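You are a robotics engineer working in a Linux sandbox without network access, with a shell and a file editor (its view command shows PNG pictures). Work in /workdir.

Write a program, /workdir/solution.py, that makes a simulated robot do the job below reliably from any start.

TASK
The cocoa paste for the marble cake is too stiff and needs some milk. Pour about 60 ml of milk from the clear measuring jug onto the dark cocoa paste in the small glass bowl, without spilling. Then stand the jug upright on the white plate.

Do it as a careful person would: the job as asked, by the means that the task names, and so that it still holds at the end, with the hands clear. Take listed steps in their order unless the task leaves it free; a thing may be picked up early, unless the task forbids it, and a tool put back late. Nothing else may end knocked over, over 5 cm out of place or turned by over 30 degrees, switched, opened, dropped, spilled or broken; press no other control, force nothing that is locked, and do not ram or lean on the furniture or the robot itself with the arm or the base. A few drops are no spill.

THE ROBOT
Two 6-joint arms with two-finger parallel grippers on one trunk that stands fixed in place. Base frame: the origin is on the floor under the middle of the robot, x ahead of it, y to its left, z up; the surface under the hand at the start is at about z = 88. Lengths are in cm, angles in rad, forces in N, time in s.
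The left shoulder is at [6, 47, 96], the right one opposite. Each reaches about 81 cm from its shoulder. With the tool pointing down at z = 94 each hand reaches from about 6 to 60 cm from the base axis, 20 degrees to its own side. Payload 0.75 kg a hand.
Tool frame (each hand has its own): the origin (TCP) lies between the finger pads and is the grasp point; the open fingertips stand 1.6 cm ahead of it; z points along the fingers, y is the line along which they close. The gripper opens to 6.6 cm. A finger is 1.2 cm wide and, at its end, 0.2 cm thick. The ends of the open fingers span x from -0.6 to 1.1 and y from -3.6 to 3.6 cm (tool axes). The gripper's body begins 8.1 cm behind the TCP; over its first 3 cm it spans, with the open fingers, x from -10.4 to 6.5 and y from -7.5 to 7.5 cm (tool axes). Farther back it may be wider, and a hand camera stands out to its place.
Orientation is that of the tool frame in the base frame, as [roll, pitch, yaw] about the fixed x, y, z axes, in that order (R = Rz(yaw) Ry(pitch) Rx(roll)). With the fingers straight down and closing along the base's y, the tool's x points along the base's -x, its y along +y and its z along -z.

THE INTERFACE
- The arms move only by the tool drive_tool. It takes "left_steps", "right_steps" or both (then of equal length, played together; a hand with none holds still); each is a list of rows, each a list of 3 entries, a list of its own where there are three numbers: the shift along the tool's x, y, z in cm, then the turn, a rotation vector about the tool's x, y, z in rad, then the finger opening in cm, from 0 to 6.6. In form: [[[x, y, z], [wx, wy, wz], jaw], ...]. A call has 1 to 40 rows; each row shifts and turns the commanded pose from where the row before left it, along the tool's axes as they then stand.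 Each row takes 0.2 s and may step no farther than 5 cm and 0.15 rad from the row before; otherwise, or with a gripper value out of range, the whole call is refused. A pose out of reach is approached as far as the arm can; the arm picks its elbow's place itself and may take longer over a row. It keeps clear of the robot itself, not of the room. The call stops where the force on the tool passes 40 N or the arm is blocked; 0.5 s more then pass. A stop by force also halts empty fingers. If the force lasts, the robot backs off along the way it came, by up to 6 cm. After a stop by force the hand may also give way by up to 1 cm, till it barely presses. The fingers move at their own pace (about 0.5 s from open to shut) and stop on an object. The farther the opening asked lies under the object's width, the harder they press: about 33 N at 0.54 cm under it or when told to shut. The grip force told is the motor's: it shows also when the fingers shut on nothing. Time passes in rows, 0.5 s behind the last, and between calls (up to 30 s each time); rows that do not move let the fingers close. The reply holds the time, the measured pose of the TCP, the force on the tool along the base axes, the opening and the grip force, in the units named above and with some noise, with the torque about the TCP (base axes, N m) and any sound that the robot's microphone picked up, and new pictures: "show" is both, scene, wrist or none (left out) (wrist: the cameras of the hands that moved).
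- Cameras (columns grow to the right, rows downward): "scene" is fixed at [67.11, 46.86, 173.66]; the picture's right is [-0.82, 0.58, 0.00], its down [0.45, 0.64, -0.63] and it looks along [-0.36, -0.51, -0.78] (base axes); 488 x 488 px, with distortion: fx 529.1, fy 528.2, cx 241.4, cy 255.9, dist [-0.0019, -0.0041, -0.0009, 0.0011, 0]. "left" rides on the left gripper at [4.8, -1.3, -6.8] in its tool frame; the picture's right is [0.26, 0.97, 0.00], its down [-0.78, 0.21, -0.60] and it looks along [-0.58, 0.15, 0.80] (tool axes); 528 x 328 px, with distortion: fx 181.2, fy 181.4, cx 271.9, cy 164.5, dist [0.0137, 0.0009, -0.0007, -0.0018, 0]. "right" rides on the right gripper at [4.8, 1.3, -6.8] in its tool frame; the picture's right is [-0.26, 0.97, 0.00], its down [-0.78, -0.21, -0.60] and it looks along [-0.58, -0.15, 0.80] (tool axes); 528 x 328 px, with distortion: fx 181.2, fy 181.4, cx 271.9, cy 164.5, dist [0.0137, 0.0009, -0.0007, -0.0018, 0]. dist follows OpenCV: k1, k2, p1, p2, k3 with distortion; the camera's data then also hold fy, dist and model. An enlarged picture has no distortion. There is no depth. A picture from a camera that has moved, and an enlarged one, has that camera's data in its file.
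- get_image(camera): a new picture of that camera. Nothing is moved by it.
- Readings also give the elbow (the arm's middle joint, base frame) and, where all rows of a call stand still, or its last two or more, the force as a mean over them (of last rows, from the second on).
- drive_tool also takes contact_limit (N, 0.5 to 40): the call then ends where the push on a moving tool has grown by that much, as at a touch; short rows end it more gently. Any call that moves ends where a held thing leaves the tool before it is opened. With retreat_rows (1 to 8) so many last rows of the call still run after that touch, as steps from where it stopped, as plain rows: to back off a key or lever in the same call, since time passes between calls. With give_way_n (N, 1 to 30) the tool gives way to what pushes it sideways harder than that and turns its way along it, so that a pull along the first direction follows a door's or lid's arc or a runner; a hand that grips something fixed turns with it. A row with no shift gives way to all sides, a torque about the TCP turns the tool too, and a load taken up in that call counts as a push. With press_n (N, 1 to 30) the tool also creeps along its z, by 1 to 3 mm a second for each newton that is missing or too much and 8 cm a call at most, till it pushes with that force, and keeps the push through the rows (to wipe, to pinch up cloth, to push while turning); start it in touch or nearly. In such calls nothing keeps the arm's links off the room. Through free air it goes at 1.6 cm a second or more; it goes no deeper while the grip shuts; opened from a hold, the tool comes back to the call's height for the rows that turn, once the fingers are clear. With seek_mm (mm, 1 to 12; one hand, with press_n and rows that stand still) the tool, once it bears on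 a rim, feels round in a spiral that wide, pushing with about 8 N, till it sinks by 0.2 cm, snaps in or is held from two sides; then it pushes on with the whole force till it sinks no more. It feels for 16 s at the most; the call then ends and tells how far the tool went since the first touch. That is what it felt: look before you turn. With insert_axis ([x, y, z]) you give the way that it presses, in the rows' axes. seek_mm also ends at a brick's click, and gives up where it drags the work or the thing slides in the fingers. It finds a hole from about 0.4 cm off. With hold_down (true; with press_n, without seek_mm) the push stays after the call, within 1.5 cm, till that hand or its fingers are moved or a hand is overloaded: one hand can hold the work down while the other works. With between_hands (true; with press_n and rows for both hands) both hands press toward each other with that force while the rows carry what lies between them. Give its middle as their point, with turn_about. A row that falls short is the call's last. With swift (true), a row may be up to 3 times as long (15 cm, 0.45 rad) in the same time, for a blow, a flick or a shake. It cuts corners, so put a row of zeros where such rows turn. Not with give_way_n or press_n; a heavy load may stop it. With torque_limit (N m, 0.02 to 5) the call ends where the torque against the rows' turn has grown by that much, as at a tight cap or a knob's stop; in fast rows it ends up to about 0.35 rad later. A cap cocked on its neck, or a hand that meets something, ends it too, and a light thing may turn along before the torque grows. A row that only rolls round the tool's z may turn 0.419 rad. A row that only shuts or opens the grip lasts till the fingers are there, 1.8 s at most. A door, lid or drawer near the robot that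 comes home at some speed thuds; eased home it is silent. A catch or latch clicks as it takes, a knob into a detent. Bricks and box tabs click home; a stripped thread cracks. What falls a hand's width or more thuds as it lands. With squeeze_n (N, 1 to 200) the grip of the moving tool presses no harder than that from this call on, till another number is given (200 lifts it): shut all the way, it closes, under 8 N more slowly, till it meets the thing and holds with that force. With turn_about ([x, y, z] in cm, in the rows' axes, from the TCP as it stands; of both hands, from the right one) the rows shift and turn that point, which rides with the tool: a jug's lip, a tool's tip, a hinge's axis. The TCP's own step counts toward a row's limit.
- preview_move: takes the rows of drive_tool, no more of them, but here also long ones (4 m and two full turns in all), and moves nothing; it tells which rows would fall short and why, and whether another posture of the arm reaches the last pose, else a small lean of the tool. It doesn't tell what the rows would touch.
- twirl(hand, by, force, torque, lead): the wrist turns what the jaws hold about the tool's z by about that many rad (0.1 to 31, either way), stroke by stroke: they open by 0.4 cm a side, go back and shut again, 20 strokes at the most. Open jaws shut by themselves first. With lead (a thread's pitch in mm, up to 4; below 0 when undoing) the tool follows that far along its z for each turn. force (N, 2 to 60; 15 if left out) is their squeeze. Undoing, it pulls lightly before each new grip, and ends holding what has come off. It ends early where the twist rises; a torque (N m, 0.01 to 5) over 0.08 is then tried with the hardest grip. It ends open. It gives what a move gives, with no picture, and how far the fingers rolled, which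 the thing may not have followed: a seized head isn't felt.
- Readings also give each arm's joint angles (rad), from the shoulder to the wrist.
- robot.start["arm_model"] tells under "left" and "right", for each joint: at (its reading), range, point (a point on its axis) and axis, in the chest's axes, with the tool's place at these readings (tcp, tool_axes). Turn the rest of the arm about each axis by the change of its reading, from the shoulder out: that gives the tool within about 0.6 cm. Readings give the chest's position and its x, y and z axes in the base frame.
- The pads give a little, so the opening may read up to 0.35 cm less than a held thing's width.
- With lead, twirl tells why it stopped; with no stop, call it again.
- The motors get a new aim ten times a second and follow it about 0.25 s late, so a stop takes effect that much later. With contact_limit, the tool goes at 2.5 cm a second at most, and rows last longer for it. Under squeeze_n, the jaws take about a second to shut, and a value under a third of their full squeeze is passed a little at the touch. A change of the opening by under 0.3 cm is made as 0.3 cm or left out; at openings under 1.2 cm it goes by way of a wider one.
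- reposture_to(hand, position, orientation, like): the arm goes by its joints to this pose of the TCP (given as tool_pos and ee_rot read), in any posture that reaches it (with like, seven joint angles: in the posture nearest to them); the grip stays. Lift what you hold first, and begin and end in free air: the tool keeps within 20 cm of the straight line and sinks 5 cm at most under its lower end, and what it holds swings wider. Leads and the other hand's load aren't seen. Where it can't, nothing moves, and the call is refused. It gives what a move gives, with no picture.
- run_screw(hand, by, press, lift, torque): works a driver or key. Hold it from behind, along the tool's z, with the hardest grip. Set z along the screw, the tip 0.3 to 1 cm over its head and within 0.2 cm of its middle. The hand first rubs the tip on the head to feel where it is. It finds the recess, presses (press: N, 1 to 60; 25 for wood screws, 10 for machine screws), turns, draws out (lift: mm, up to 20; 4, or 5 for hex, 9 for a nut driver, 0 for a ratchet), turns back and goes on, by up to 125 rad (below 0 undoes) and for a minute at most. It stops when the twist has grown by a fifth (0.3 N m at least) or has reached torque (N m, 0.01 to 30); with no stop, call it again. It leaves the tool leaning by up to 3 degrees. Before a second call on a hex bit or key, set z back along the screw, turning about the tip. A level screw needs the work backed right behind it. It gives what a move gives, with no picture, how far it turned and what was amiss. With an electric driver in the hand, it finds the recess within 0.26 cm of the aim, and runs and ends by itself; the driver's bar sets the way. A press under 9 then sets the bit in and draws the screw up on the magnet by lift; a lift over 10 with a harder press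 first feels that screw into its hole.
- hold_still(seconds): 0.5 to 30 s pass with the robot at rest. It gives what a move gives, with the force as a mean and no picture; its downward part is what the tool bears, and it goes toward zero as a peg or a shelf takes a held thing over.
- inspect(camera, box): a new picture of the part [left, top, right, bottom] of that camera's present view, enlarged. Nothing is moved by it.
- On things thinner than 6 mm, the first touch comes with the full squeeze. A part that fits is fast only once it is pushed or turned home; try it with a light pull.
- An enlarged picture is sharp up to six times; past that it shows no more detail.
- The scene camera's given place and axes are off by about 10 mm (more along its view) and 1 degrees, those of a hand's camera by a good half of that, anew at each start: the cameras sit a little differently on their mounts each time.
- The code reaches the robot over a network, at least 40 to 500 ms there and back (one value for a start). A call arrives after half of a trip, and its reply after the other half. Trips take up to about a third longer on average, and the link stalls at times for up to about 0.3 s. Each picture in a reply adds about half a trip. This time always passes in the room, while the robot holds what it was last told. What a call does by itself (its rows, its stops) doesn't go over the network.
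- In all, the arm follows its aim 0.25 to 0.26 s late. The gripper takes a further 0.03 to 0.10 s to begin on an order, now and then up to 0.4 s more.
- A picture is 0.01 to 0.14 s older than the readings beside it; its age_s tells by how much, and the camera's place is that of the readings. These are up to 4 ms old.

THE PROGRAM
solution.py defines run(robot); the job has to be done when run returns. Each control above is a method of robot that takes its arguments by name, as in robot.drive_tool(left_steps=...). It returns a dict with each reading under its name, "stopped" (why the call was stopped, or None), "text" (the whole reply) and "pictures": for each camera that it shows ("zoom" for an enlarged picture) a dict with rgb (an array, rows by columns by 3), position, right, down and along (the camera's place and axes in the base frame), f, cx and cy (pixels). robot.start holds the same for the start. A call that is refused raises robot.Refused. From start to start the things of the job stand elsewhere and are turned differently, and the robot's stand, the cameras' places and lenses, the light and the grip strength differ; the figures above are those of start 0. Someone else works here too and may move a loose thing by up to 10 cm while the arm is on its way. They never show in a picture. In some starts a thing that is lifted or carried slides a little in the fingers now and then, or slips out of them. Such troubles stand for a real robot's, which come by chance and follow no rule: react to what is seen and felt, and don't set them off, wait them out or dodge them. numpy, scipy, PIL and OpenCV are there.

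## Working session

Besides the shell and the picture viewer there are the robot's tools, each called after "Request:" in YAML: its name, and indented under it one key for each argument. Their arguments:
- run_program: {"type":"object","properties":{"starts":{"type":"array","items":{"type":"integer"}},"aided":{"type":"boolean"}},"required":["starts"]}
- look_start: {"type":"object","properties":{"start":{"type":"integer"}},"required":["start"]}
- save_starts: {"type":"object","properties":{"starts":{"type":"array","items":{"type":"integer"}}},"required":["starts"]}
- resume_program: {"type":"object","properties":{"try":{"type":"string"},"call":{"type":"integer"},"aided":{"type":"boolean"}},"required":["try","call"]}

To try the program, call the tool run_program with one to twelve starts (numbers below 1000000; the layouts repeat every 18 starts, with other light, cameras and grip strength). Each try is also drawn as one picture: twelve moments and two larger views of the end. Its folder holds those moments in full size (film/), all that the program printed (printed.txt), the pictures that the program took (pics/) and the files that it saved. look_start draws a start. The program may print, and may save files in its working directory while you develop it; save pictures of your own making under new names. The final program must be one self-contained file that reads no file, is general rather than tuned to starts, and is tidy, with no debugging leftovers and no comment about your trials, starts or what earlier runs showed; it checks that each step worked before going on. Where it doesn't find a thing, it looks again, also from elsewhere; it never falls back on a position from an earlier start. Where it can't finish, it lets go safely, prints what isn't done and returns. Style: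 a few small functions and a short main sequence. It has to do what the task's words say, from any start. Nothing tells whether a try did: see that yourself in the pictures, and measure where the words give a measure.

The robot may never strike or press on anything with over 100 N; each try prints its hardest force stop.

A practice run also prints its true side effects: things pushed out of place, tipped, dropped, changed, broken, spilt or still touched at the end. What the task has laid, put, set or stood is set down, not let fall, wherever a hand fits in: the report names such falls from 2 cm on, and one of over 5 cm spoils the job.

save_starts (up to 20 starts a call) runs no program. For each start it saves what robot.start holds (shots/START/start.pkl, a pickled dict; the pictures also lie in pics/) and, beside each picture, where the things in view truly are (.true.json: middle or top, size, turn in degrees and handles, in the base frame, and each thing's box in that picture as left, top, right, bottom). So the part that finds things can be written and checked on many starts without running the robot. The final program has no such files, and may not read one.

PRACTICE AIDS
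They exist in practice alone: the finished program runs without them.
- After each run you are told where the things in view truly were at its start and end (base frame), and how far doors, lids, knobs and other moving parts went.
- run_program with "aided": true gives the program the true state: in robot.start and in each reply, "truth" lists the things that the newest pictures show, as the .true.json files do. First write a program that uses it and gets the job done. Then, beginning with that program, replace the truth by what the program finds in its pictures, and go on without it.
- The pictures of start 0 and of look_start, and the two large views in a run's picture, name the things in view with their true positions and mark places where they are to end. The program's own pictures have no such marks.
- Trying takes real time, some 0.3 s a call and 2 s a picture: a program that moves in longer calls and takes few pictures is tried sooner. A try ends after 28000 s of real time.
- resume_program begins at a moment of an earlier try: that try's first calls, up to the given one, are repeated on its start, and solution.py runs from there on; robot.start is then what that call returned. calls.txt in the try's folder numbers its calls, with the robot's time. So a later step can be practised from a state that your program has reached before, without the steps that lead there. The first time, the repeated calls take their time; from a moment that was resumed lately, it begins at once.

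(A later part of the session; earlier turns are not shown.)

```bash
cd /workdir && cat base.py && cat fit1.py && cat mont.py && cat e1.py; ls runs runs/*
```

```text
import numpy as np, pickle, cv2
from scipy.spatial.transform import Rotation as Rot
np.set_printoptions(precision=2,suppress=True,linewidth=200)
SH={'left':np.array([6,47,96.]),'right':np.array([6,-47,96.])}
def rz(a): return Rot.from_rotvec([0,0,a]).as_matrix()
def ry(a): return Rot.from_rotvec([0,a,0]).as_matrix()
def rx(a): return Rot.from_rotvec([a,0,0]).as_matrix()
def pose(p,R=np.eye(3)):
    T=np.eye(4); T[:3,:3]=R; T[:3,3]=p; return T
inv=np.linalg.inv
def ik(hand,T,flip=1):
    w=T[:3,3]-20*T[:3,2]-SH[hand]
    az=np.arctan2(w[1],w[0]); r=np.hypot(w[0],w[1]); d=np.hypot(r,w[2])
    if d>60.4 or d<12: return None
    up=np.arctan2(w[2],r)+np.arccos((d*d+30.58**2-900)/(2*d*30.58))
    fo=np.arctan2(w[2],r)-np.arccos((d*d-30.58**2+900)/(2*d*30))
    M=(rz(az)@ry(-fo)).T@T[:3,:3]@ry(-np.pi/2)
    q5=flip*np.arccos(np.clip(M[0,0],-1,1))
    q4=np.arctan2(flip*M[1,0],-flip*M[2,0]); q6=np.arctan2(flip*M[0,1],flip*M[0,2])
    s=-1 if hand=='left' else 1
    q1=1.3734-up
    return np.array([s*az,q1,0,np.pi/2-q1-fo,s*q4,q5,s*q6])
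class Arm:
    def __init__(s,robot,hand):
        s.robot,s.hand=robot,hand; s.r=robot.start; s.cmd=s.meas(); s.jaw=6.6
    def meas(s):
        return pose(s.r[s.hand+'_tool_pos'],Rot.from_euler('xyz',s.r[s.hand+'_ee_rot']).as_matrix())
    def rows(s,Ts,jaw):
        out=[]; c=s.cmd
        for T in Ts:
            D=inv(c)@T; out.append([D[:3,3].tolist(),Rot.from_matrix(D[:3,:3]).as_rotvec().tolist(),jaw]); c=T
        return out
    def play(s,Ts,jaw=None,show=None,**kw):
        if jaw is not None: s.jaw=jaw
        for k in range(0,len(Ts),40):
            part=Ts[k:k+40]; a=dict(kw)
            if show and k+40>=len(Ts): a['show']=show
            s.r=s.robot.drive_tool(**{s.hand+'_steps':s.rows(part,s.jaw)},**a)
            s.cmd=part[-1]
            if s.r['stopped']:
                print('STOP',s.r['stopped']); s.cmd=s.meas(); break
        return s.r
    def line(s,T,v=3,w=0.12,A=None):
        A=s.cmd if A is None else A
        rv=Rot.from_matrix(T[:3,:3]@A[:3,:3].T).as_rotvec(); d=T[:3,3]-A[:3,3]
        n=int(max(1,np.ceil(1.5*max(np.linalg.norm(d)/v,np.linalg.norm(rv)/w))))
        u=np.arange(1,n+1)/n; u=u*u*(3-2*u)
        return [pose(A[:3,3]+t*d,Rot.from_rotvec(t*rv).as_matrix()@A[:3,:3]) for t in u]
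    def go(s,T,v=3,w=0.12,**kw): return s.play(s.line(T,v,w),**kw)
    def rep(s,tag=''):
        D=inv(s.cmd)@s.meas(); h=s.hand
        j=[t for t in s.r.get('truth',[]) if t['name']=='measuring jug']
        print(tag,'t',s.r['time'],'err',s.meas()[:3,3]-s.cmd[:3,3],np.degrees(Rot.from_matrix(D[:3,:3]).as_rotvec()),'F',s.r[h+'_contact_force'],'gap',s.r[h+'_finger_gap'],s.r[h+'_finger_force'],[(t['centre'],t['yaw'],t['tilt']) for t in j])
def jug_true(r):
    t=[t for t in r['truth'] if t['name']=='measuring jug'][0]; y=np.radians(t['yaw'])
    return pose([t['centre'][0]-1.4*np.cos(y),t['centre'][1]-1.4*np.sin(y),88],rz(y))
def graspT(pitch,r,z):
    return pose([r,0,z],rz(np.pi)@ry(np.pi/2+pitch))
def graspR(pitch,side,r,z,deep=0):
    return pose([r,0,z],rz(side*np.pi/2)@ry(np.pi/2+pitch))@pose([0,0,deep])
def zoom(robot,P,w=12,cam='scene',s=None):
    s=s or robot.start['pictures']['scene']; c=P-s['position']; H,W=s['rgb'].shape[:2]
    h=int(w*s['f']/(c@s['along']))
    u=int(np.clip(s['cx']+s['f']*c@s['right']/(c@s['along']),h,W-h)); v=int(np.clip(s['cy']+s['f']*c@s['down']/(c@s['along']),h,H-h))
    return robot.inspect(camera=cam,box=[u-h,v-h,u+h,v+h])
def tj(r):
    return [(t['centre'],t['yaw'],t['tilt']) for t in r['truth'] if t['name']=='measuring jug']
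def settle(a,T,n=2):
    for k in range(n):
        e=T[:3,3]-a.meas()[:3,3]
        a.play([pose(e*0.8)@a.cmd]*2)
CAM={'left':np.array([4.8,-1.3,-6.8]),'right':np.array([4.8,1.3,-6.8])}
def lookpose(hand,target,az,el,dist,off=np.radians(15)):
    R=rz(az)@ry(np.pi/2+el+off)
    d=np.array([np.cos(el)*np.cos(az),np.cos(el)*np.sin(az),-np.sin(el)])
    return pose(target-dist*d-R@CAM[hand],R)
LIP=np.array([-7.05,0,14.4])
def tilted(lip,yaw,th):
    R=rz(yaw)@ry(-th); return pose(lip-R@LIP,R)
import pickle,numpy as np,cv2
from scipy.optimize import minimize
from scipy.ndimage import map_coordinates,gaussian_filter
from mont import mont
Z=[pickle.load(open(f'data/z{i}.pkl','rb')) for i in range(18)]
def proj(c,P):
    d=P-c['position']; z=d@c['along']
    return np.stack([c['cx']+c['f']*(d@c['right'])/z,c['cy']+c['f']*(d@c['down'])/z],-1)
ph=np.linspace(-np.pi,np.pi,181)
def rim(R,sp,w,p,dz=0,H=14.4):
    a=np.abs(np.pi-np.abs(ph))
    b=np.exp(-(a/w)**p)
    r=R+sp*b
    return np.stack([r*np.cos(ph),r*np.sin(ph),H+dz*b],-1)
def circ(r,z): return np.stack([r*np.cos(ph),r*np.sin(ph),z+0*ph],-1)
def place(P,x,y,z,yaw):
    c,s=np.cos(yaw),np.sin(yaw)
    return P@np.array([[c,s,0],[-s,c,0],[0,0,1]])+[x,y,z]
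def ridge(im,s):
    g=np.log(im.astype(float).mean(2)+15)
    return gaussian_filter(np.hypot(gaussian_filter(g,0.8,order=(0,1)),gaussian_filter(g,0.8,order=(1,0))).clip(0,0.12),s)
def samp(E,uv): return map_coordinates(E,[uv[:,1],uv[:,0]],order=1,mode='constant')
if __name__=='__main__':
    poses=[]
    shape=np.array([5.87,1.35,0.35,2,0])
    for z in Z:
        t=z['truth']['measuring jug']; yaw=np.radians(t['yaw'])
        poses.append(np.array([t['centre'][0]-1.3*np.cos(yaw),t['centre'][1]-1.3*np.sin(yaw),88,yaw]))
    E={s:[ridge(z['measuring jug']['rgb'],s) for z in Z] for s in (4,2,1)}
    for i,z in enumerate(Z):
        c=z['measuring jug']; best=[]
        for dx in np.arange(-4,4,.15):
            for dy in np.arange(-4,4,.15):
                best.append((samp(E[2][i],proj(c,place(rim(*shape),*(poses[i]+[dx,dy,0,0])))).mean(),dx,dy))
        _,dx,dy=max(best); poses[i]+=[dx,dy,0,0]
    for it,s in enumerate([2,2,1,1]):
        for i,z in enumerate(Z):
            c=z['measuring jug']; p0=poses[i].copy()
            f=lambda q:-samp(E[s][i],proj(c,place(rim(*shape),*(p0+[q[0],q[1],0,0])))).mean()
            q=minimize(f,[0,0],method='Nelder-Mead',options=dict(initial_simplex=[[0,0],[.1,0],[0,.1]])).x
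            poses[i]=p0+[q[0],q[1],0,0]
        f=lambda sh:-sum(samp(E[s][i],proj(z['measuring jug'],place(rim(*sh),*poses[i]))).mean() for i,z in enumerate(Z))
        r=minimize(f,shape,method='Powell'); shape=r.x; print(shape,r.fun)
    pickle.dump((shape,poses),open('data/fit1.pkl','wb'))
    out=[]
    for i in [2,8,11,14]:
        c=Z[i]['measuring jug']; im=cv2.resize((255*(c['rgb'][:,:,::-1]/255)**.7).astype(np.uint8),None,fx=1.6,fy=1.6,interpolation=cv2.INTER_CUBIC)
        H=np.array([[6,0,13],[7,0,13],[8,0,13],[9,0,13],[10,0,13],[10,0,12],[10,0,11],[10,0,10],[10,0,8],[10,0,6],[10,0,4],[10,0,3],[10,0,2],[9,0,12],[9,0,10],[9,0,8],[9,0,6],[9,0,4]],float)
        for P,col in [(rim(*shape)[::3],(0,255,0)),(circ(4.8,0)[::4],(0,0,255)),(circ(4.85,2)[::4],(255,0,0)),(H,(0,255,255))]:
            for u in proj(c,place(P,*poses[i])): cv2.circle(im,tuple(np.int32(((u+.5)*1.6-.5)*16)),24,col,-1,cv2.LINE_AA,4)
        out.append(im)
    mont(out,'m.png',2)
import sys,cv2,numpy as np
def mont(files,out,cols=3,scale=1.0,gamma=1.0,label=True):
    ims=[]
    for f in files:
        im=cv2.imread(f) if isinstance(f,str) else f
        if gamma!=1: im=(255*(im/255.)**gamma).astype(np.uint8)
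        if scale!=1: im=cv2.resize(im,None,fx=scale,fy=scale,interpolation=cv2.INTER_AREA if scale<1 else cv2.INTER_CUBIC)
        if label and isinstance(f,str): cv2.putText(im,f.split('/')[-1][:-4],(3,14),0,0.45,(0,255,255),1)
        ims.append(im)
    h=max(i.shape[0] for i in ims); w=max(i.shape[1] for i in ims)
    rows=(len(ims)+cols-1)//cols
    M=np.zeros((rows*h,cols*w,3),np.uint8)
    for k,im in enumerate(ims):
        M[k//cols*h:k//cols*h+im.shape[0],k%cols*w:k%cols*w+im.shape[1]]=im
    cv2.imwrite(out,M)
if __name__=='__main__':
    mont(sys.argv[4:],'m.png',int(sys.argv[1]),float(sys.argv[2]),float(sys.argv[3]))
def run(robot):
    a=Arm(robot,'left'); b=Arm(robot,'right'); log=[]
    def keep(tag,r,arm=a):
        for n,p in r['pictures'].items(): log.append(dict(tag=tag,cam=n,pic=p,tool=arm.meas(),hold=a.meas(),gap=arm.r[arm.hand+'_finger_gap'],truth=r.get('truth')))
    full=lambda h:robot.inspect(camera=h,box=[0,0,528,328])
    J=jug_true(robot.start); d=np.radians
    B=np.array([t for t in robot.start['truth'] if t['name']=='small glass bowl'][0]['centre'])
    g=graspR(d(28),1,9.4,8,0); G=J@g
    P=G@pose([0,0,-8]); H=pose(P[:3,3]*[1,1,0]+[0,0,113],P[:3,:3])
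    a.go(H,jaw=3.6); keep('high',full('left')); a.go(P); settle(a,P); keep('pre8',full('left'))
    P=G@pose([0,0,-4]); a.go(pose(P[:3,3]-a.meas()[:3,3])@a.cmd,v=1.5); settle(a,P); keep('pre4',full('left'))
    a.go(pose(G[:3,3]-P[:3,3])@a.cmd,v=1.5); settle(a,G,1); keep('at',full('left')); a.rep('at')
    a.play([a.cmd]*4,jaw=0);keep('shut',full('left'))
    a.go(pose([0,0,18])@G,v=1.5,show='both'); a.rep('lifted');keep('lifted',full('left'))
    v=B-SH['left']; yaw=np.arctan2(v[1],v[0])-d(90); lip=np.array([B[0],B[1],103])
    def hand(th):
        T=tilted(lip,yaw,d(max(th,70)))@g
        return pose(T[:3,3],(tilted(lip,yaw,d(th))@g)[:3,:3])
    tgt=lip+6*rz(yaw)[:,0]+[0,0,0]
    V=lookpose('right',tgt,yaw-d(100),d(42),27); print(V[:3,3],ik('right',V))
    b.go(pose([0,0,5])@V); b.go(V,show='wrist'); cam=b.r['pictures']['right']; keep('bowl',full('right'),b)
    a.go(hand(0),v=2,w=0.06,show='scene'); a.rep('over')
    def look(tag):
        keep(tag,zoom(robot,tgt+[0,0,3],11,'right',cam),b); keep(tag,zoom(robot,tgt+[0,0,4],14))
    keep('full0',full('right'),b); look('0')
    a.play([hand(t) for t in np.linspace(0,30,15)]);a.play([a.cmd]*8); look('30')
    a.play([hand(t) for t in np.linspace(30,58,15)]); a.play([a.cmd]*8); look('58')
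    for th in [63,66,68,70,72,74]:
        a.go(hand(th),w=0.01)
        a.play([a.cmd]*15,show='scene');a.rep(str(th)); look(str(th))
    keep('full1',full('right'),b)
    robot.hold_still(seconds=15); look('74b')
    a.play([hand(t) for t in np.linspace(74,58,10)]); a.play([a.cmd]*8); look('58b')
    a.play([hand(t) for t in np.linspace(58,0,30)],show='both'); a.rep('0')
    a.play([a.cmd]*8); look('0b')
    pickle.dump(log,open('log.pkl','wb'))
runs:
002_start1
003_start8
004_start0
004_start1
004_start2
004_start3
004_start4
004_start5
004_start6
004_start7
004_start8
005_start10
005_start11
005_start12
005_start13
005_start14
005_start15
005_start16
005_start17
005_start9
006_start9
007_start14
007_start9
008_start9
009_start5

runs/002_start1:
pics

runs/003_start8:
calls.txt
film
film.png
pics
printed.txt
solution.py

runs/004_start0:
calls.txt
film
film.png
pics
printed.txt
solution.py
zooms.pkl

runs/004_start1:
calls.txt
film
film.png
pics
printed.txt
solution.py
zooms.pkl

runs/004_start2:
calls.txt
film
film.png
pics
printed.txt
solution.py
zooms.pkl

runs/004_start3:
calls.txt
film
film.png
pics
printed.txt
solution.py
zooms.pkl

runs/004_start4:
calls.txt
film
film.png
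pics
printed.txt
solution.py
zooms.pkl

runs/004_start5:
calls.txt
film
film.png
pics
printed.txt
solution.py
zooms.pkl

runs/004_start6:
calls.txt
film
film.png
pics
printed.txt
solution.py
zooms.pkl

runs/004_start7:
calls.txt
film
film.png
pics
printed.txt
solution.py
zooms.pkl

runs/004_start8:
calls.txt
film
film.png
pics
printed.txt
solution.py
zooms.pkl

runs/005_start10:
calls.txt
film
film.png
pics
printed.txt
solution.py
zooms.pkl

runs/005_start11:
calls.txt
film
film.png
pics
printed.txt
solution.py
zooms.pkl

runs/005_start12:
calls.txt
film
film.png
pics
printed.txt
solution.py
zooms.pkl

runs/005_start13:
calls.txt
film
film.png
pics
printed.txt
solution.py
zooms.pkl

runs/005_start14:
calls.txt
film
film.png
pics
printed.txt
solution.py
zooms.pkl

runs/005_start15:
calls.txt
film
film.png
pics
printed.txt
solution.py
zooms.pkl

runs/005_start16:
calls.txt
film
film.png
pics
printed.txt
solution.py
zooms.pkl

runs/005_start17:
calls.txt
film
film.png
pics
printed.txt
solution.py
zooms.pkl

runs/005_start9:
calls.txt
film
film.png
pics
printed.txt
solution.py
zooms.pkl

runs/006_start9:
calls.txt
film
film.png
pics
printed.txt
solution.py

runs/007_start14:
calls.txt
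film
film.png
pics
printed.txt
solution.py

runs/007_start9:
calls.txt
film
film.png
pics
printed.txt
solution.py

runs/008_start9:
calls.txt
film
film.png
pics
printed.txt
solution.py

runs/009_start5:
calls.txt
film
film.png
pics
printed.txt
solution.py
```

```bash
cd /workdir && ls runs/008_start9/pics | head -80; ls runs/009_start5/pics; ls shots/3 shots/3/pics; cat shots/3/pics/000_scene.true.json | head -c 2500; cat shots/3/pics/000_scene.json; cat runs/008_start9/printed.txt
```

```text
000_left.json
000_left.png
000_right.json
000_right.png
000_scene.json
000_scene.png
009_left.json
009_left.png
009_scene.json
009_scene.png
011_left.json
011_left.png
011_scene.json
011_scene.png
012_scene.json
012_scene.png
014_right.json
014_right.png
016_left.json
016_left.png
016_scene.json
016_scene.png
018_right.json
018_right.png
019_zoom.json
019_zoom.png
020_scene.json
020_scene.png
021_zoom.json
021_zoom.png
022_zoom.json
022_zoom.png
024_right.json
024_right.png
025_zoom.json
025_zoom.png
026_scene.json
026_scene.png
027_zoom.json
027_zoom.png
028_zoom.json
028_zoom.png
030_right.json
030_right.png
031_zoom.json
031_zoom.png
032_scene.json
032_scene.png
033_zoom.json
033_zoom.png
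034_zoom.json
034_zoom.png
036_right.json
036_right.png
037_zoom.json
037_zoom.png
038_scene.json
038_scene.png
039_zoom.json
039_zoom.png
040_zoom.json
040_zoom.png
042_right.json
042_right.png
043_zoom.json
043_zoom.png
044_scene.json
044_scene.png
045_zoom.json
045_zoom.png
046_zoom.json
046_zoom.png
048_right.json
048_right.png
049_zoom.json
049_zoom.png
050_scene.json
050_scene.png
051_zoom.json
051_zoom.png
000_left.json
000_left.png
000_right.json
000_right.png
000_scene.json
000_scene.png
003_zoom.json
003_zoom.png
007_zoom.json
007_zoom.png
012_zoom.json
012_zoom.png
016_zoom.json
016_zoom.png
018_zoom.json
018_zoom.png
019_left.json
019_left.png
019_scene.json
019_scene.png
020_zoom.json
020_zoom.png
023_right.json
023_right.png
024_zoom.json
024_zoom.png
025_scene.json
025_scene.png
026_zoom.json
026_zoom.png
027_zoom.json
027_zoom.png
028_zoom.json
028_zoom.png
032_zoom.json
032_zoom.png
033_zoom.json
033_zoom.png
shots/3:
pics
start.pkl

shots/3/pics:
000_left.json
000_left.png
000_left.true.json
000_right.json
000_right.png
000_right.true.json
000_scene.json
000_scene.png
000_scene.true.json
{"time_s": 0.0, "things": [{"name": "measuring jug", "centre": [36.0, -6.7, 95.2], "size": [17.3, 12.0, 14.5], "yaw": -3.0, "tilt": 0, "foot_top_z": [88.0, 102.5], "handles": [[44.0, -7.1, 96.0]], "box": [175, 216, 255, 304]}, {"name": "small glass bowl", "centre": [49.5, -28.8, 92.5], "size": [17.1, 17.1, 9.0], "yaw": -111.0, "tilt": 0, "foot_top_z": [88.0, 97.0], "box": [173, 328, 279, 427]}, {"name": "side plate", "centre": [64.0, 1.0, 89.0], "size": [20.0, 19.7, 2.0], "yaw": -90.0, "tilt": 0, "foot_top_z": [88.0, 90.0], "box": [308, 265, 410, 339]}, {"name": "kitchen scale tare button", "centre": [41.6, 59.2, 89.9], "handles": [[41.6, 59.2, 90.1]], "moves": "slides",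 "axis": [0.0, 0.0, -1.0], "now": -0.0, "shut_open": [0.0, 0.2]}, {"name": "kitchen scale", "centre": [50.0, 65.0, 88.9], "size": [17.0, 22.0, 1.8], "yaw": -88.0, "tilt": 0, "foot_top_z": [88.0, 89.8], "box": [326, 122, 409, 162]}, {"name": "whisk", "centre": [53.5, 21.0, 90.7], "size": [28.9, 5.6, 5.3], "yaw": -87.0, "tilt": 0, "foot_top_z": [88.0, 93.3], "handles": [[52.9, 29.0, 89.4]], "box": [313, 197, 351, 265]}]}{"position": [70.26, -67.54, 162.57], "right": [0.9052, 0.425, 0.0], "down": [0.291, -0.6197, -0.7289], "along": [-0.3098, 0.6598, -0.6846], "f": 479.6, "cx": 241.4, "cy": 255.9, "fy": 478.8, "dist": [-0.0019, -0.0041, -0.0009, 0.0011, 0], "model": "radial", "age_s": 0.021}at t 13.3 err [-0.25  0.19  0.03] [ 0.12 -0.02 -0.39] F [-10.1, 10.7, 0.5] gap 3.59 0.0 [([44.8, 10.9, 95.4], 93.0, 2)]
lifted t 20.0 err [ 0.07 -0.32 -2.13] [-0.6   1.56  2.41] F [1.3, -0.1, -14.0] gap 0.48 33.0 [([44.8, 12.1, 109.8], 95.0, 10)]
[array([ 0.89,  0.6 ,  0.  ,  0.81, -0.09,  0.52,  0.1 ]), array([ 0.97,  0.61,  0.  ,  0.85, -0.75,  0.53,  0.05]), array([ 1.01,  0.61,  0.  ,  0.93, -1.29,  0.52,  0.07]), array([ 1.09,  0.66,  0.  ,  0.83, -1.4 ,  0.61, -0.11])]
over t 25.5 err [-0.08  0.03 -0.53] [0.05 0.99 1.08] F [-21.9, 24.9, -15.7] gap 0.48 33.1 [([44.9, -10.4, 111.6], 42.0, 10)]
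[ 56.59 -20.47 114.59] None
60 t 39.1 err [0.12 0.03 0.12] [ 0.06  0.45 -0.61] F [3.7, -3.8, 4.2] gap 0.48 33.3 [([50.2, -5.9, 107.3], 43.0, 63)]
64 t 45.8 err [ 0.12  0.   -0.58] [ 0.55  0.7  -0.61] F [-1.5, 5.1, -1.2] gap 0.48 33.7 [([50.6, -5.5, 106.6], 42.0, 67)]
67 t 52.6 err [ 0.23 -0.04 -0.65] [ 0.53  0.54 -0.14] F [1.7, -5.1, 0.2] gap 0.48 33.3 [([51.1, -5.2, 106.5], 42.0, 71)]
70 t 59.4 err [ 0.2  -0.08 -0.52] [ 0.4   0.49 -0.63] F [0.9, 0.1, 0.6] gap 0.48 33.0 [([51.4, -5.0, 106.7], 43.0, 73)]
72 t 65.8 err [ 0.22  0.04 -0.74] [ 0.75  0.59 -0.38] F [-4.6, 8.5, -2.4] gap 0.48 32.6 [([51.3, -5.0, 106.8], 41.0, 75)]
74 t 72.3 err [ 0.14  0.05 -0.51] [ 0.76  0.4  -0.45] F [-9.1, 17.4, -3.4] gap 0.44 33.2 [([51.0, -5.1, 107.5], 41.0, 77)]
76 t 78.7 err [ 0.11  0.12 -0.46] [ 0.8   0.46 -0.48] F [-9.2, 18.1, -4.7] gap 0.44 33.0 [([50.8, -5.2, 107.9], 41.0, 79)]
78 t 85.1 err [ 0.15  0.09 -0.35] [ 0.74  0.46 -0.46] F [-5.0, 11.3, -2.1] gap 0.44 32.4 [([50.7, -5.4, 108.3], 41.0, 81)]
80 t 91.4 err [-0.    0.03 -0.23] [ 0.41  0.26 -0.37] F [-6.3, 12.0, -2.4] gap 0.44 32.7 [([50.4, -5.6, 108.8], 43.0, 83)]
82 t 97.8 err [ 0.11  0.17 -0.32] [ 0.6   0.29 -0.7 ] F [-8.2, 18.6, -4.6] gap 0.44 32.8 [([50.3, -5.6, 109.0], 42.0, 84)]
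0 t 107.8 err [ 0.29 -0.4  -2.65] [-0.39  2.61  0.64] F [-6.2, 6.9, -9.9] gap 0.44 33.1 [([45.2, -10.7, 109.5], 42.0, 12)]
```

```bash
cd /workdir && python3 mont.py 4 1.0 0.8 shots/{0,1,2,3,4,5,6,7,20,31,42,53}/pics/000_scene.png
```

```text
(no output)
```

View /workdir/m.png

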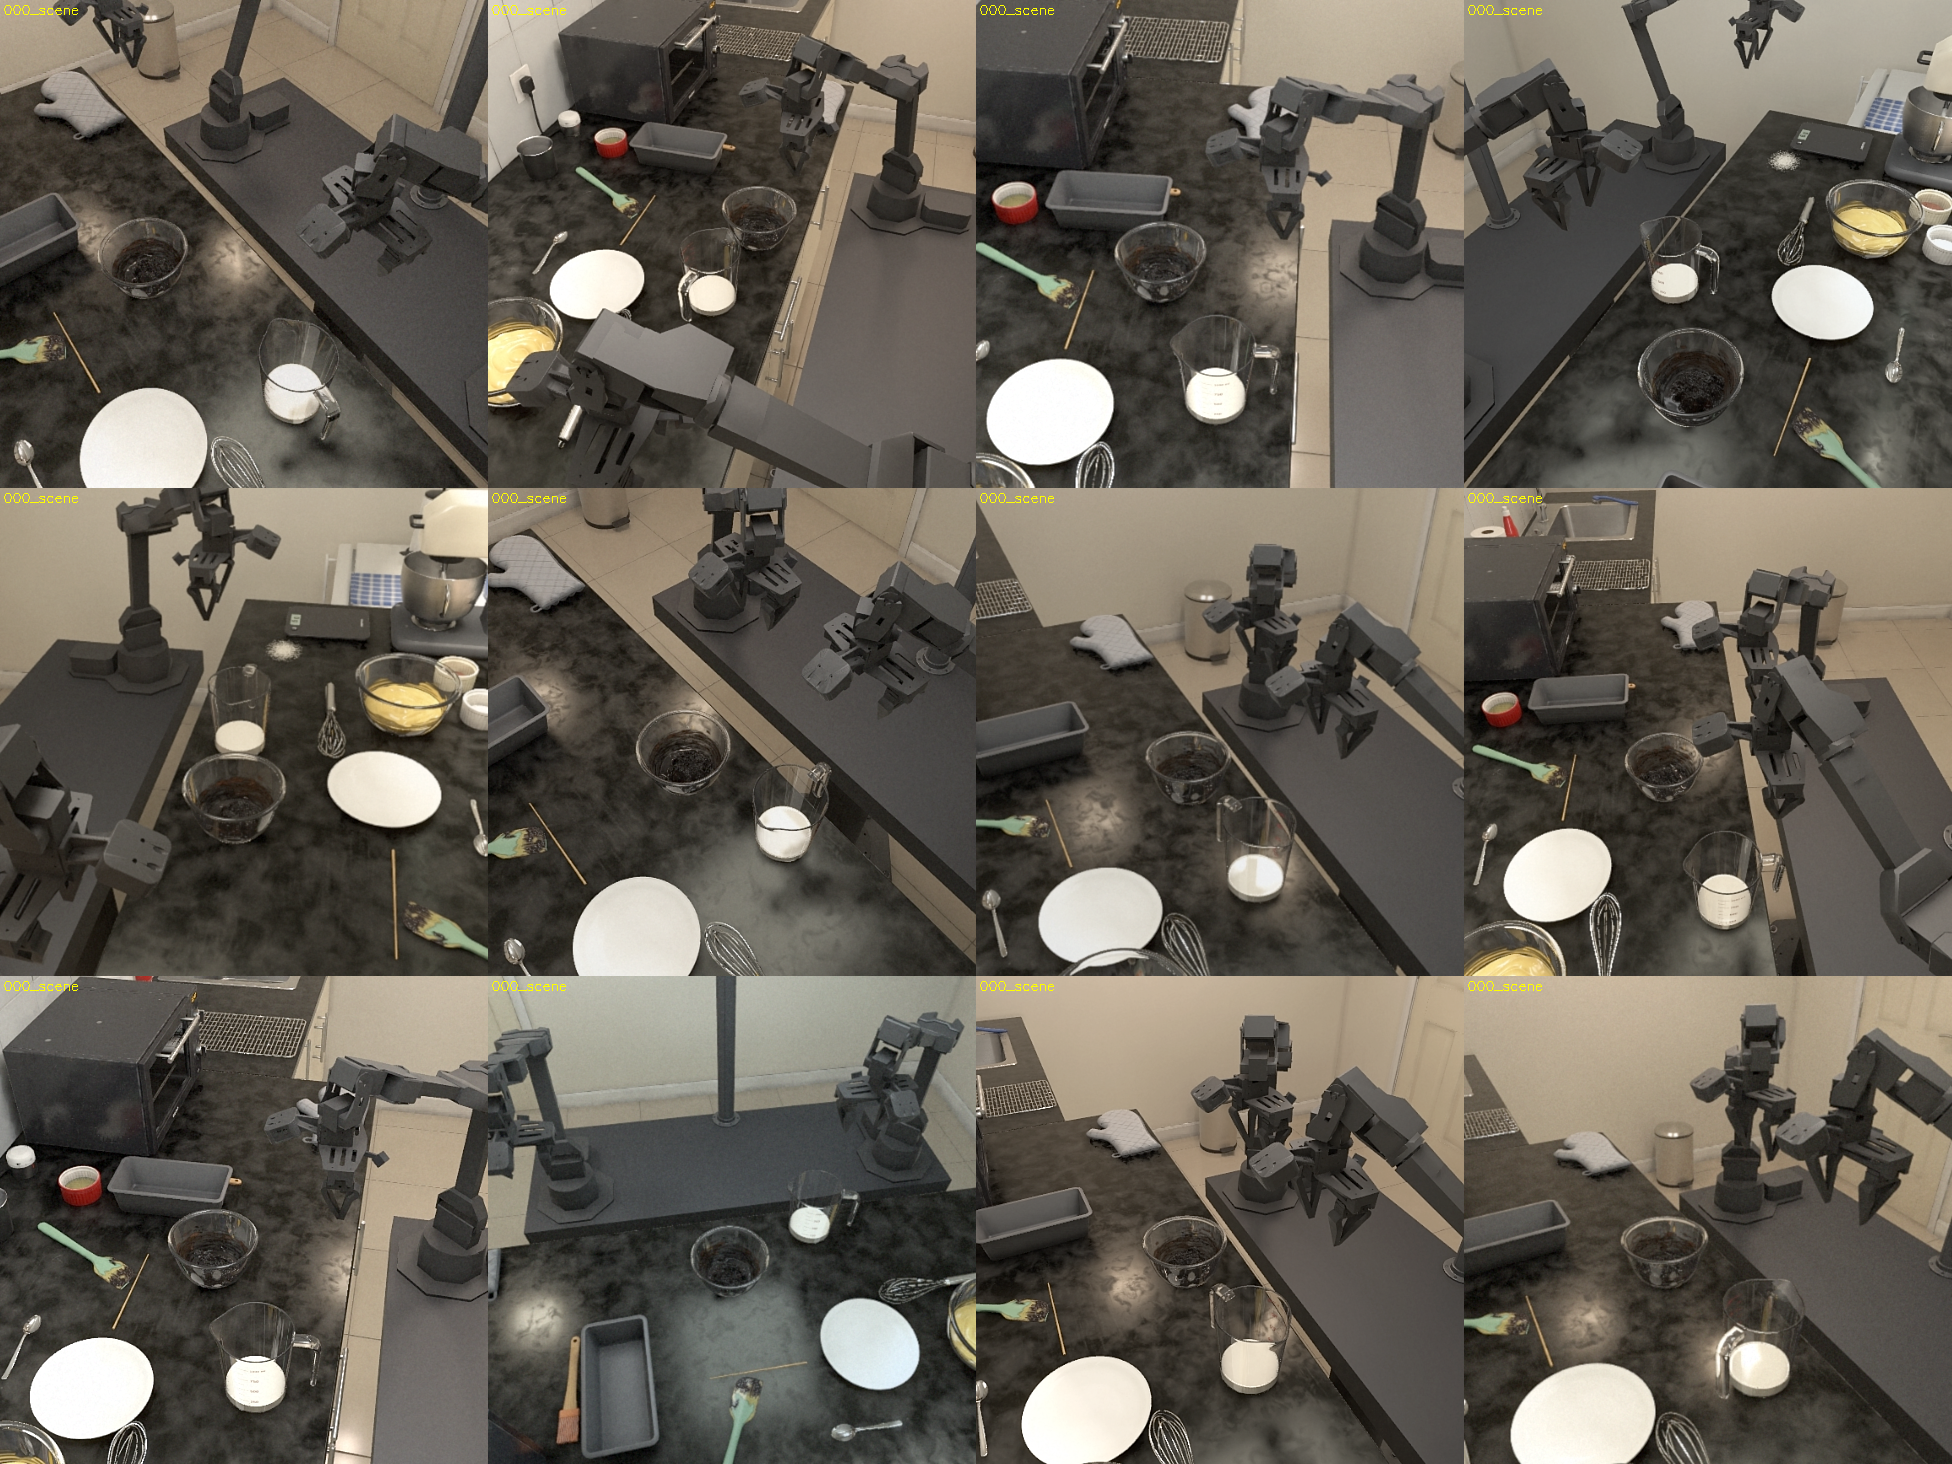

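```bash
cd /workdir && ls runs/008_start9/pics | tail -40 | tr '\n' ' '; python3 mont.py 4 1.0 0.8 runs/008_start9/pics/{019,021,027,033,039,045,051,057,063,069,075,081}_zoom.png
```

```text
052_zoom.json 052_zoom.png 054_right.json 054_right.png 055_zoom.json 055_zoom.png 056_scene.json 056_scene.png 057_zoom.json 057_zoom.png 058_zoom.json 058_zoom.png 060_right.json 060_right.png 061_zoom.json 061_zoom.png 062_scene.json 062_scene.png 063_zoom.json 063_zoom.png 064_zoom.json 064_zoom.png 066_right.json 066_right.png 067_zoom.json 067_zoom.png 068_scene.json 068_scene.png 069_zoom.json 069_zoom.png 070_zoom.json 070_zoom.png 071_left.json 071_left.png 071_scene.json 071_scene.png 072_zoom.json 072_zoom.png 073_right.json 073_right.png [ WARN:0@0.157] global loadsave.cpp:275 findDecoder imread_('runs/008_start9/pics/075_zoom.png'): can't open/read file: check file path/integrity
Traceback (most recent call last):
  File "/workdir/mont.py", line 17, in <module>
    mont(sys.argv[4:],'m.png',int(sys.argv[1]),float(sys.argv[2]),float(sys.argv[3]))
    ~~~~^^^^^^^^^^^^^^^^^^^^^^^^^^^^^^^^^^^^^^^^^^^^^^^^^^^^^^^^^^^^^^^^^^^^^^^^^^^^^
  File "/workdir/mont.py", line 6, in mont
    if gamma!=1: im=(255*(im/255.)**gamma).astype(np.uint8)
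                          ~~^~~~~
TypeError: unsupported operand type(s) for /: 'NoneType' and 'float'
```

View /workdir/m.png

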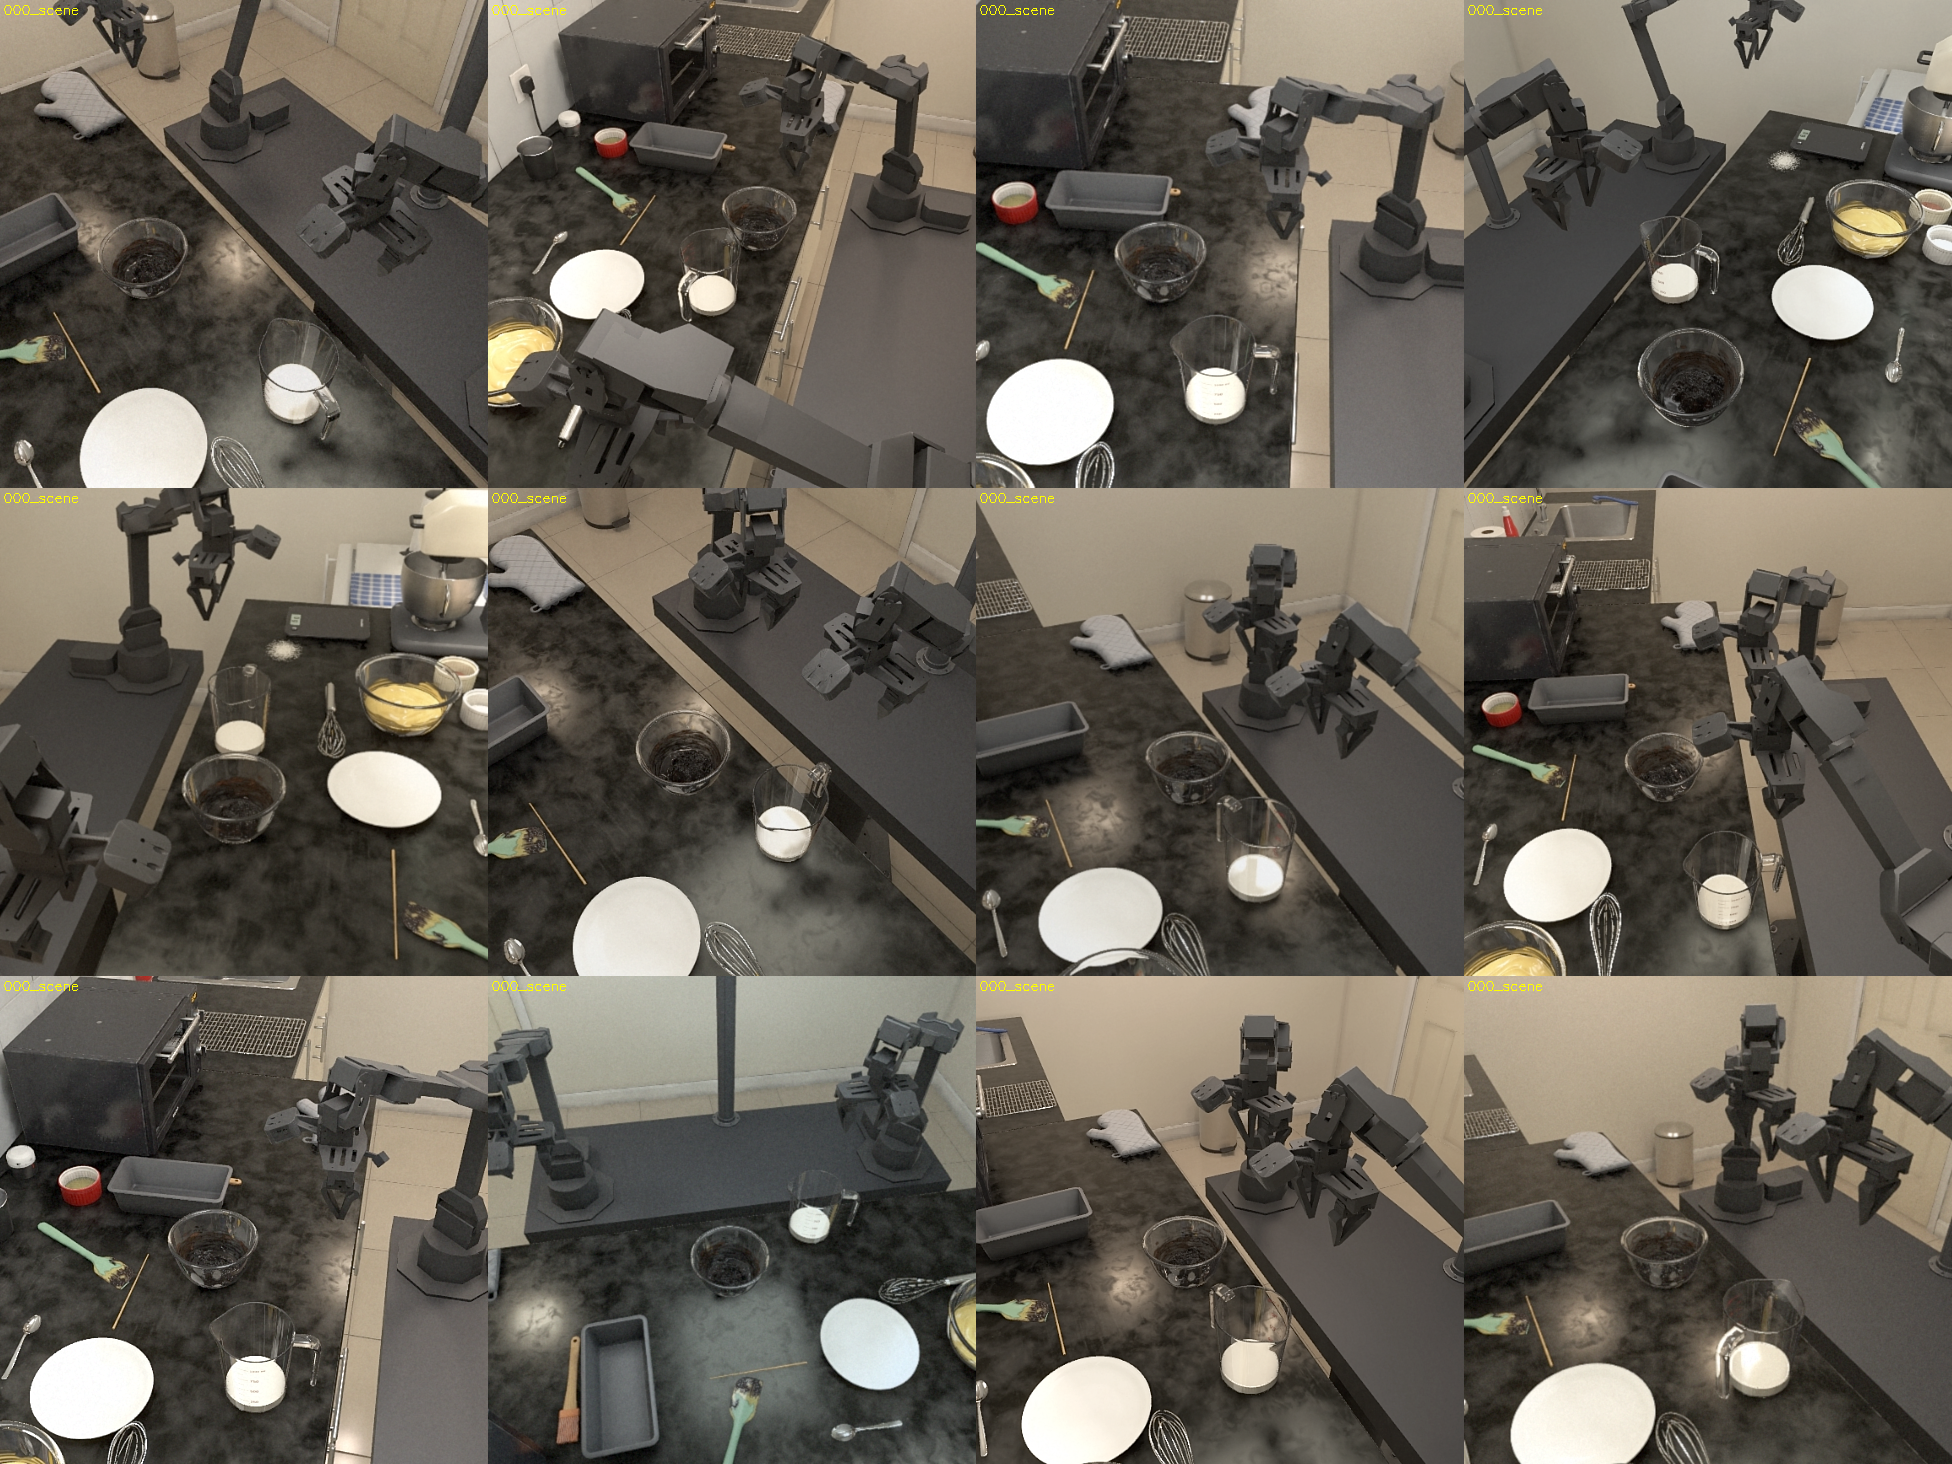

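```bash
cd /workdir && python3 mont.py 4 0.8 0.8 runs/008_start9/pics/{019,021,022,027,033,039,045,051,057,063,069,072}_zoom.png
```

```text
(no output)
```

View /workdir/m.png

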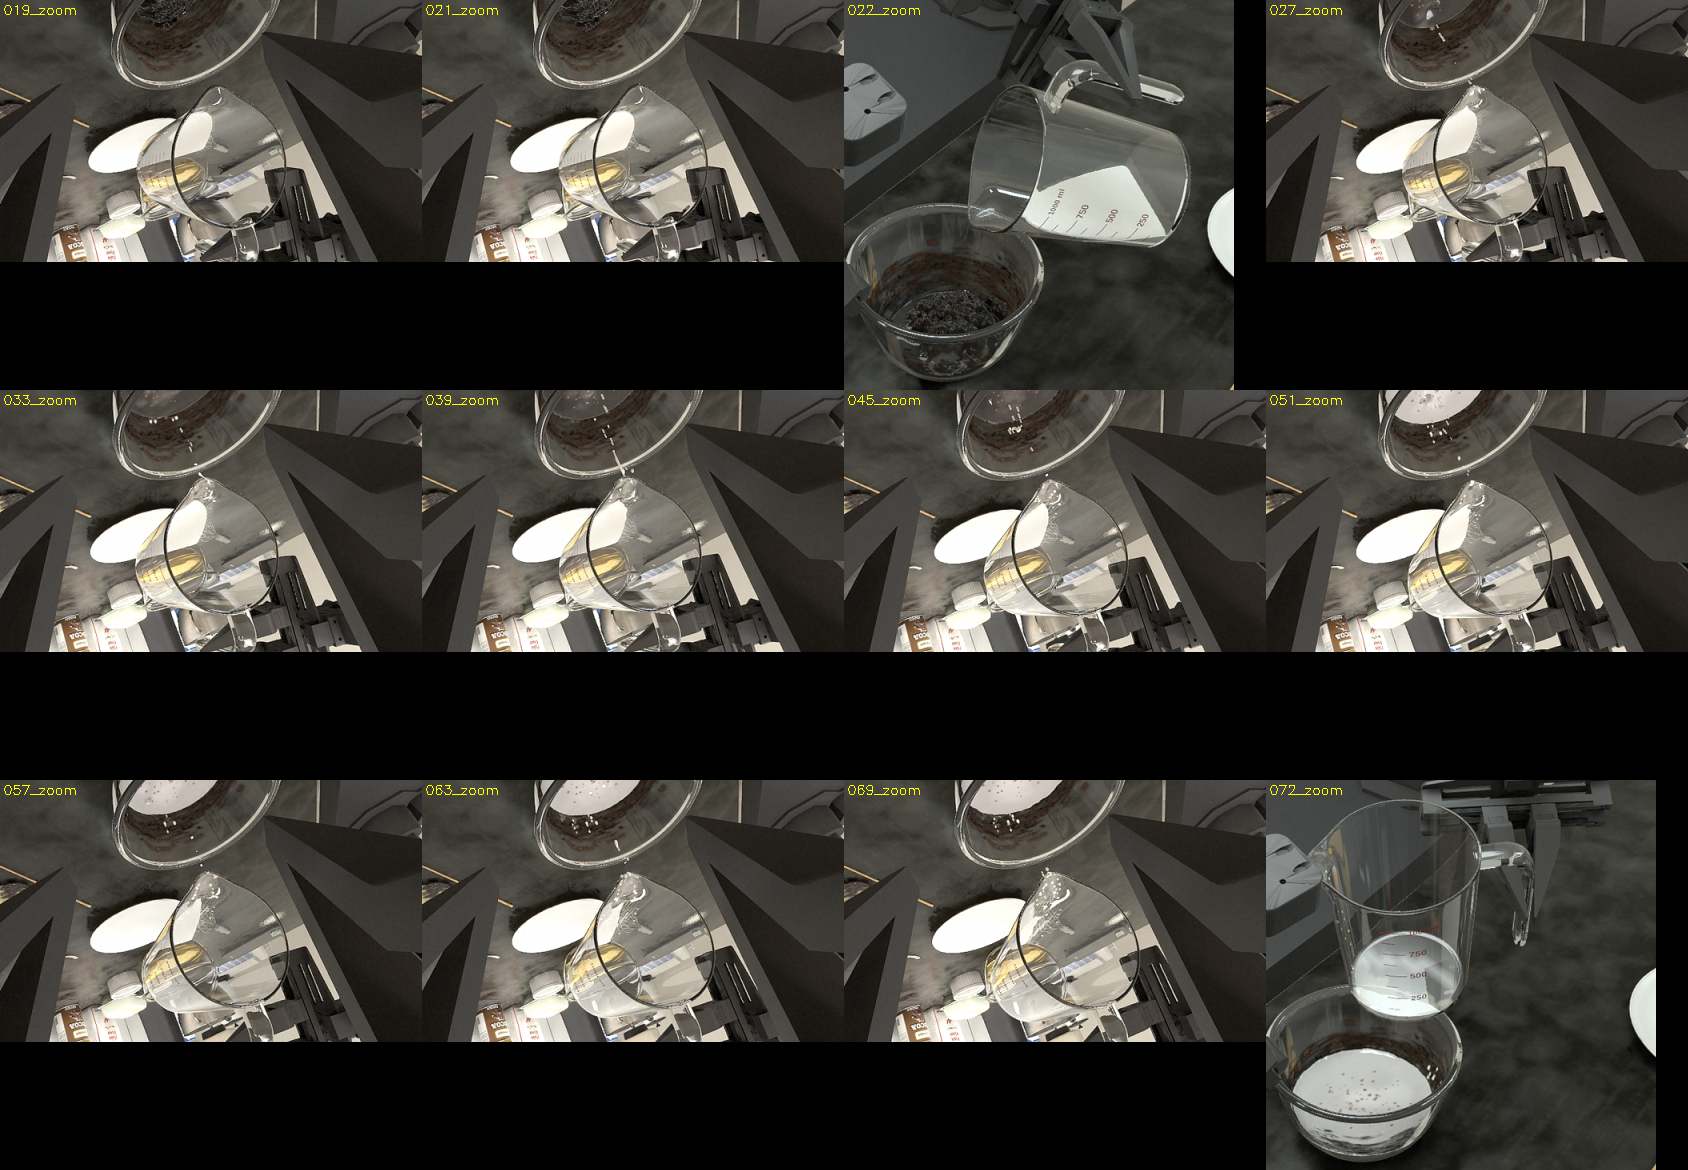

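```bash
cd /workdir && python3 mont.py 4 1.0 0.8 runs/008_start9/pics/{022,028,034,040,046,052,058,064,070,072}_zoom.png
```

```text
(no output)
```

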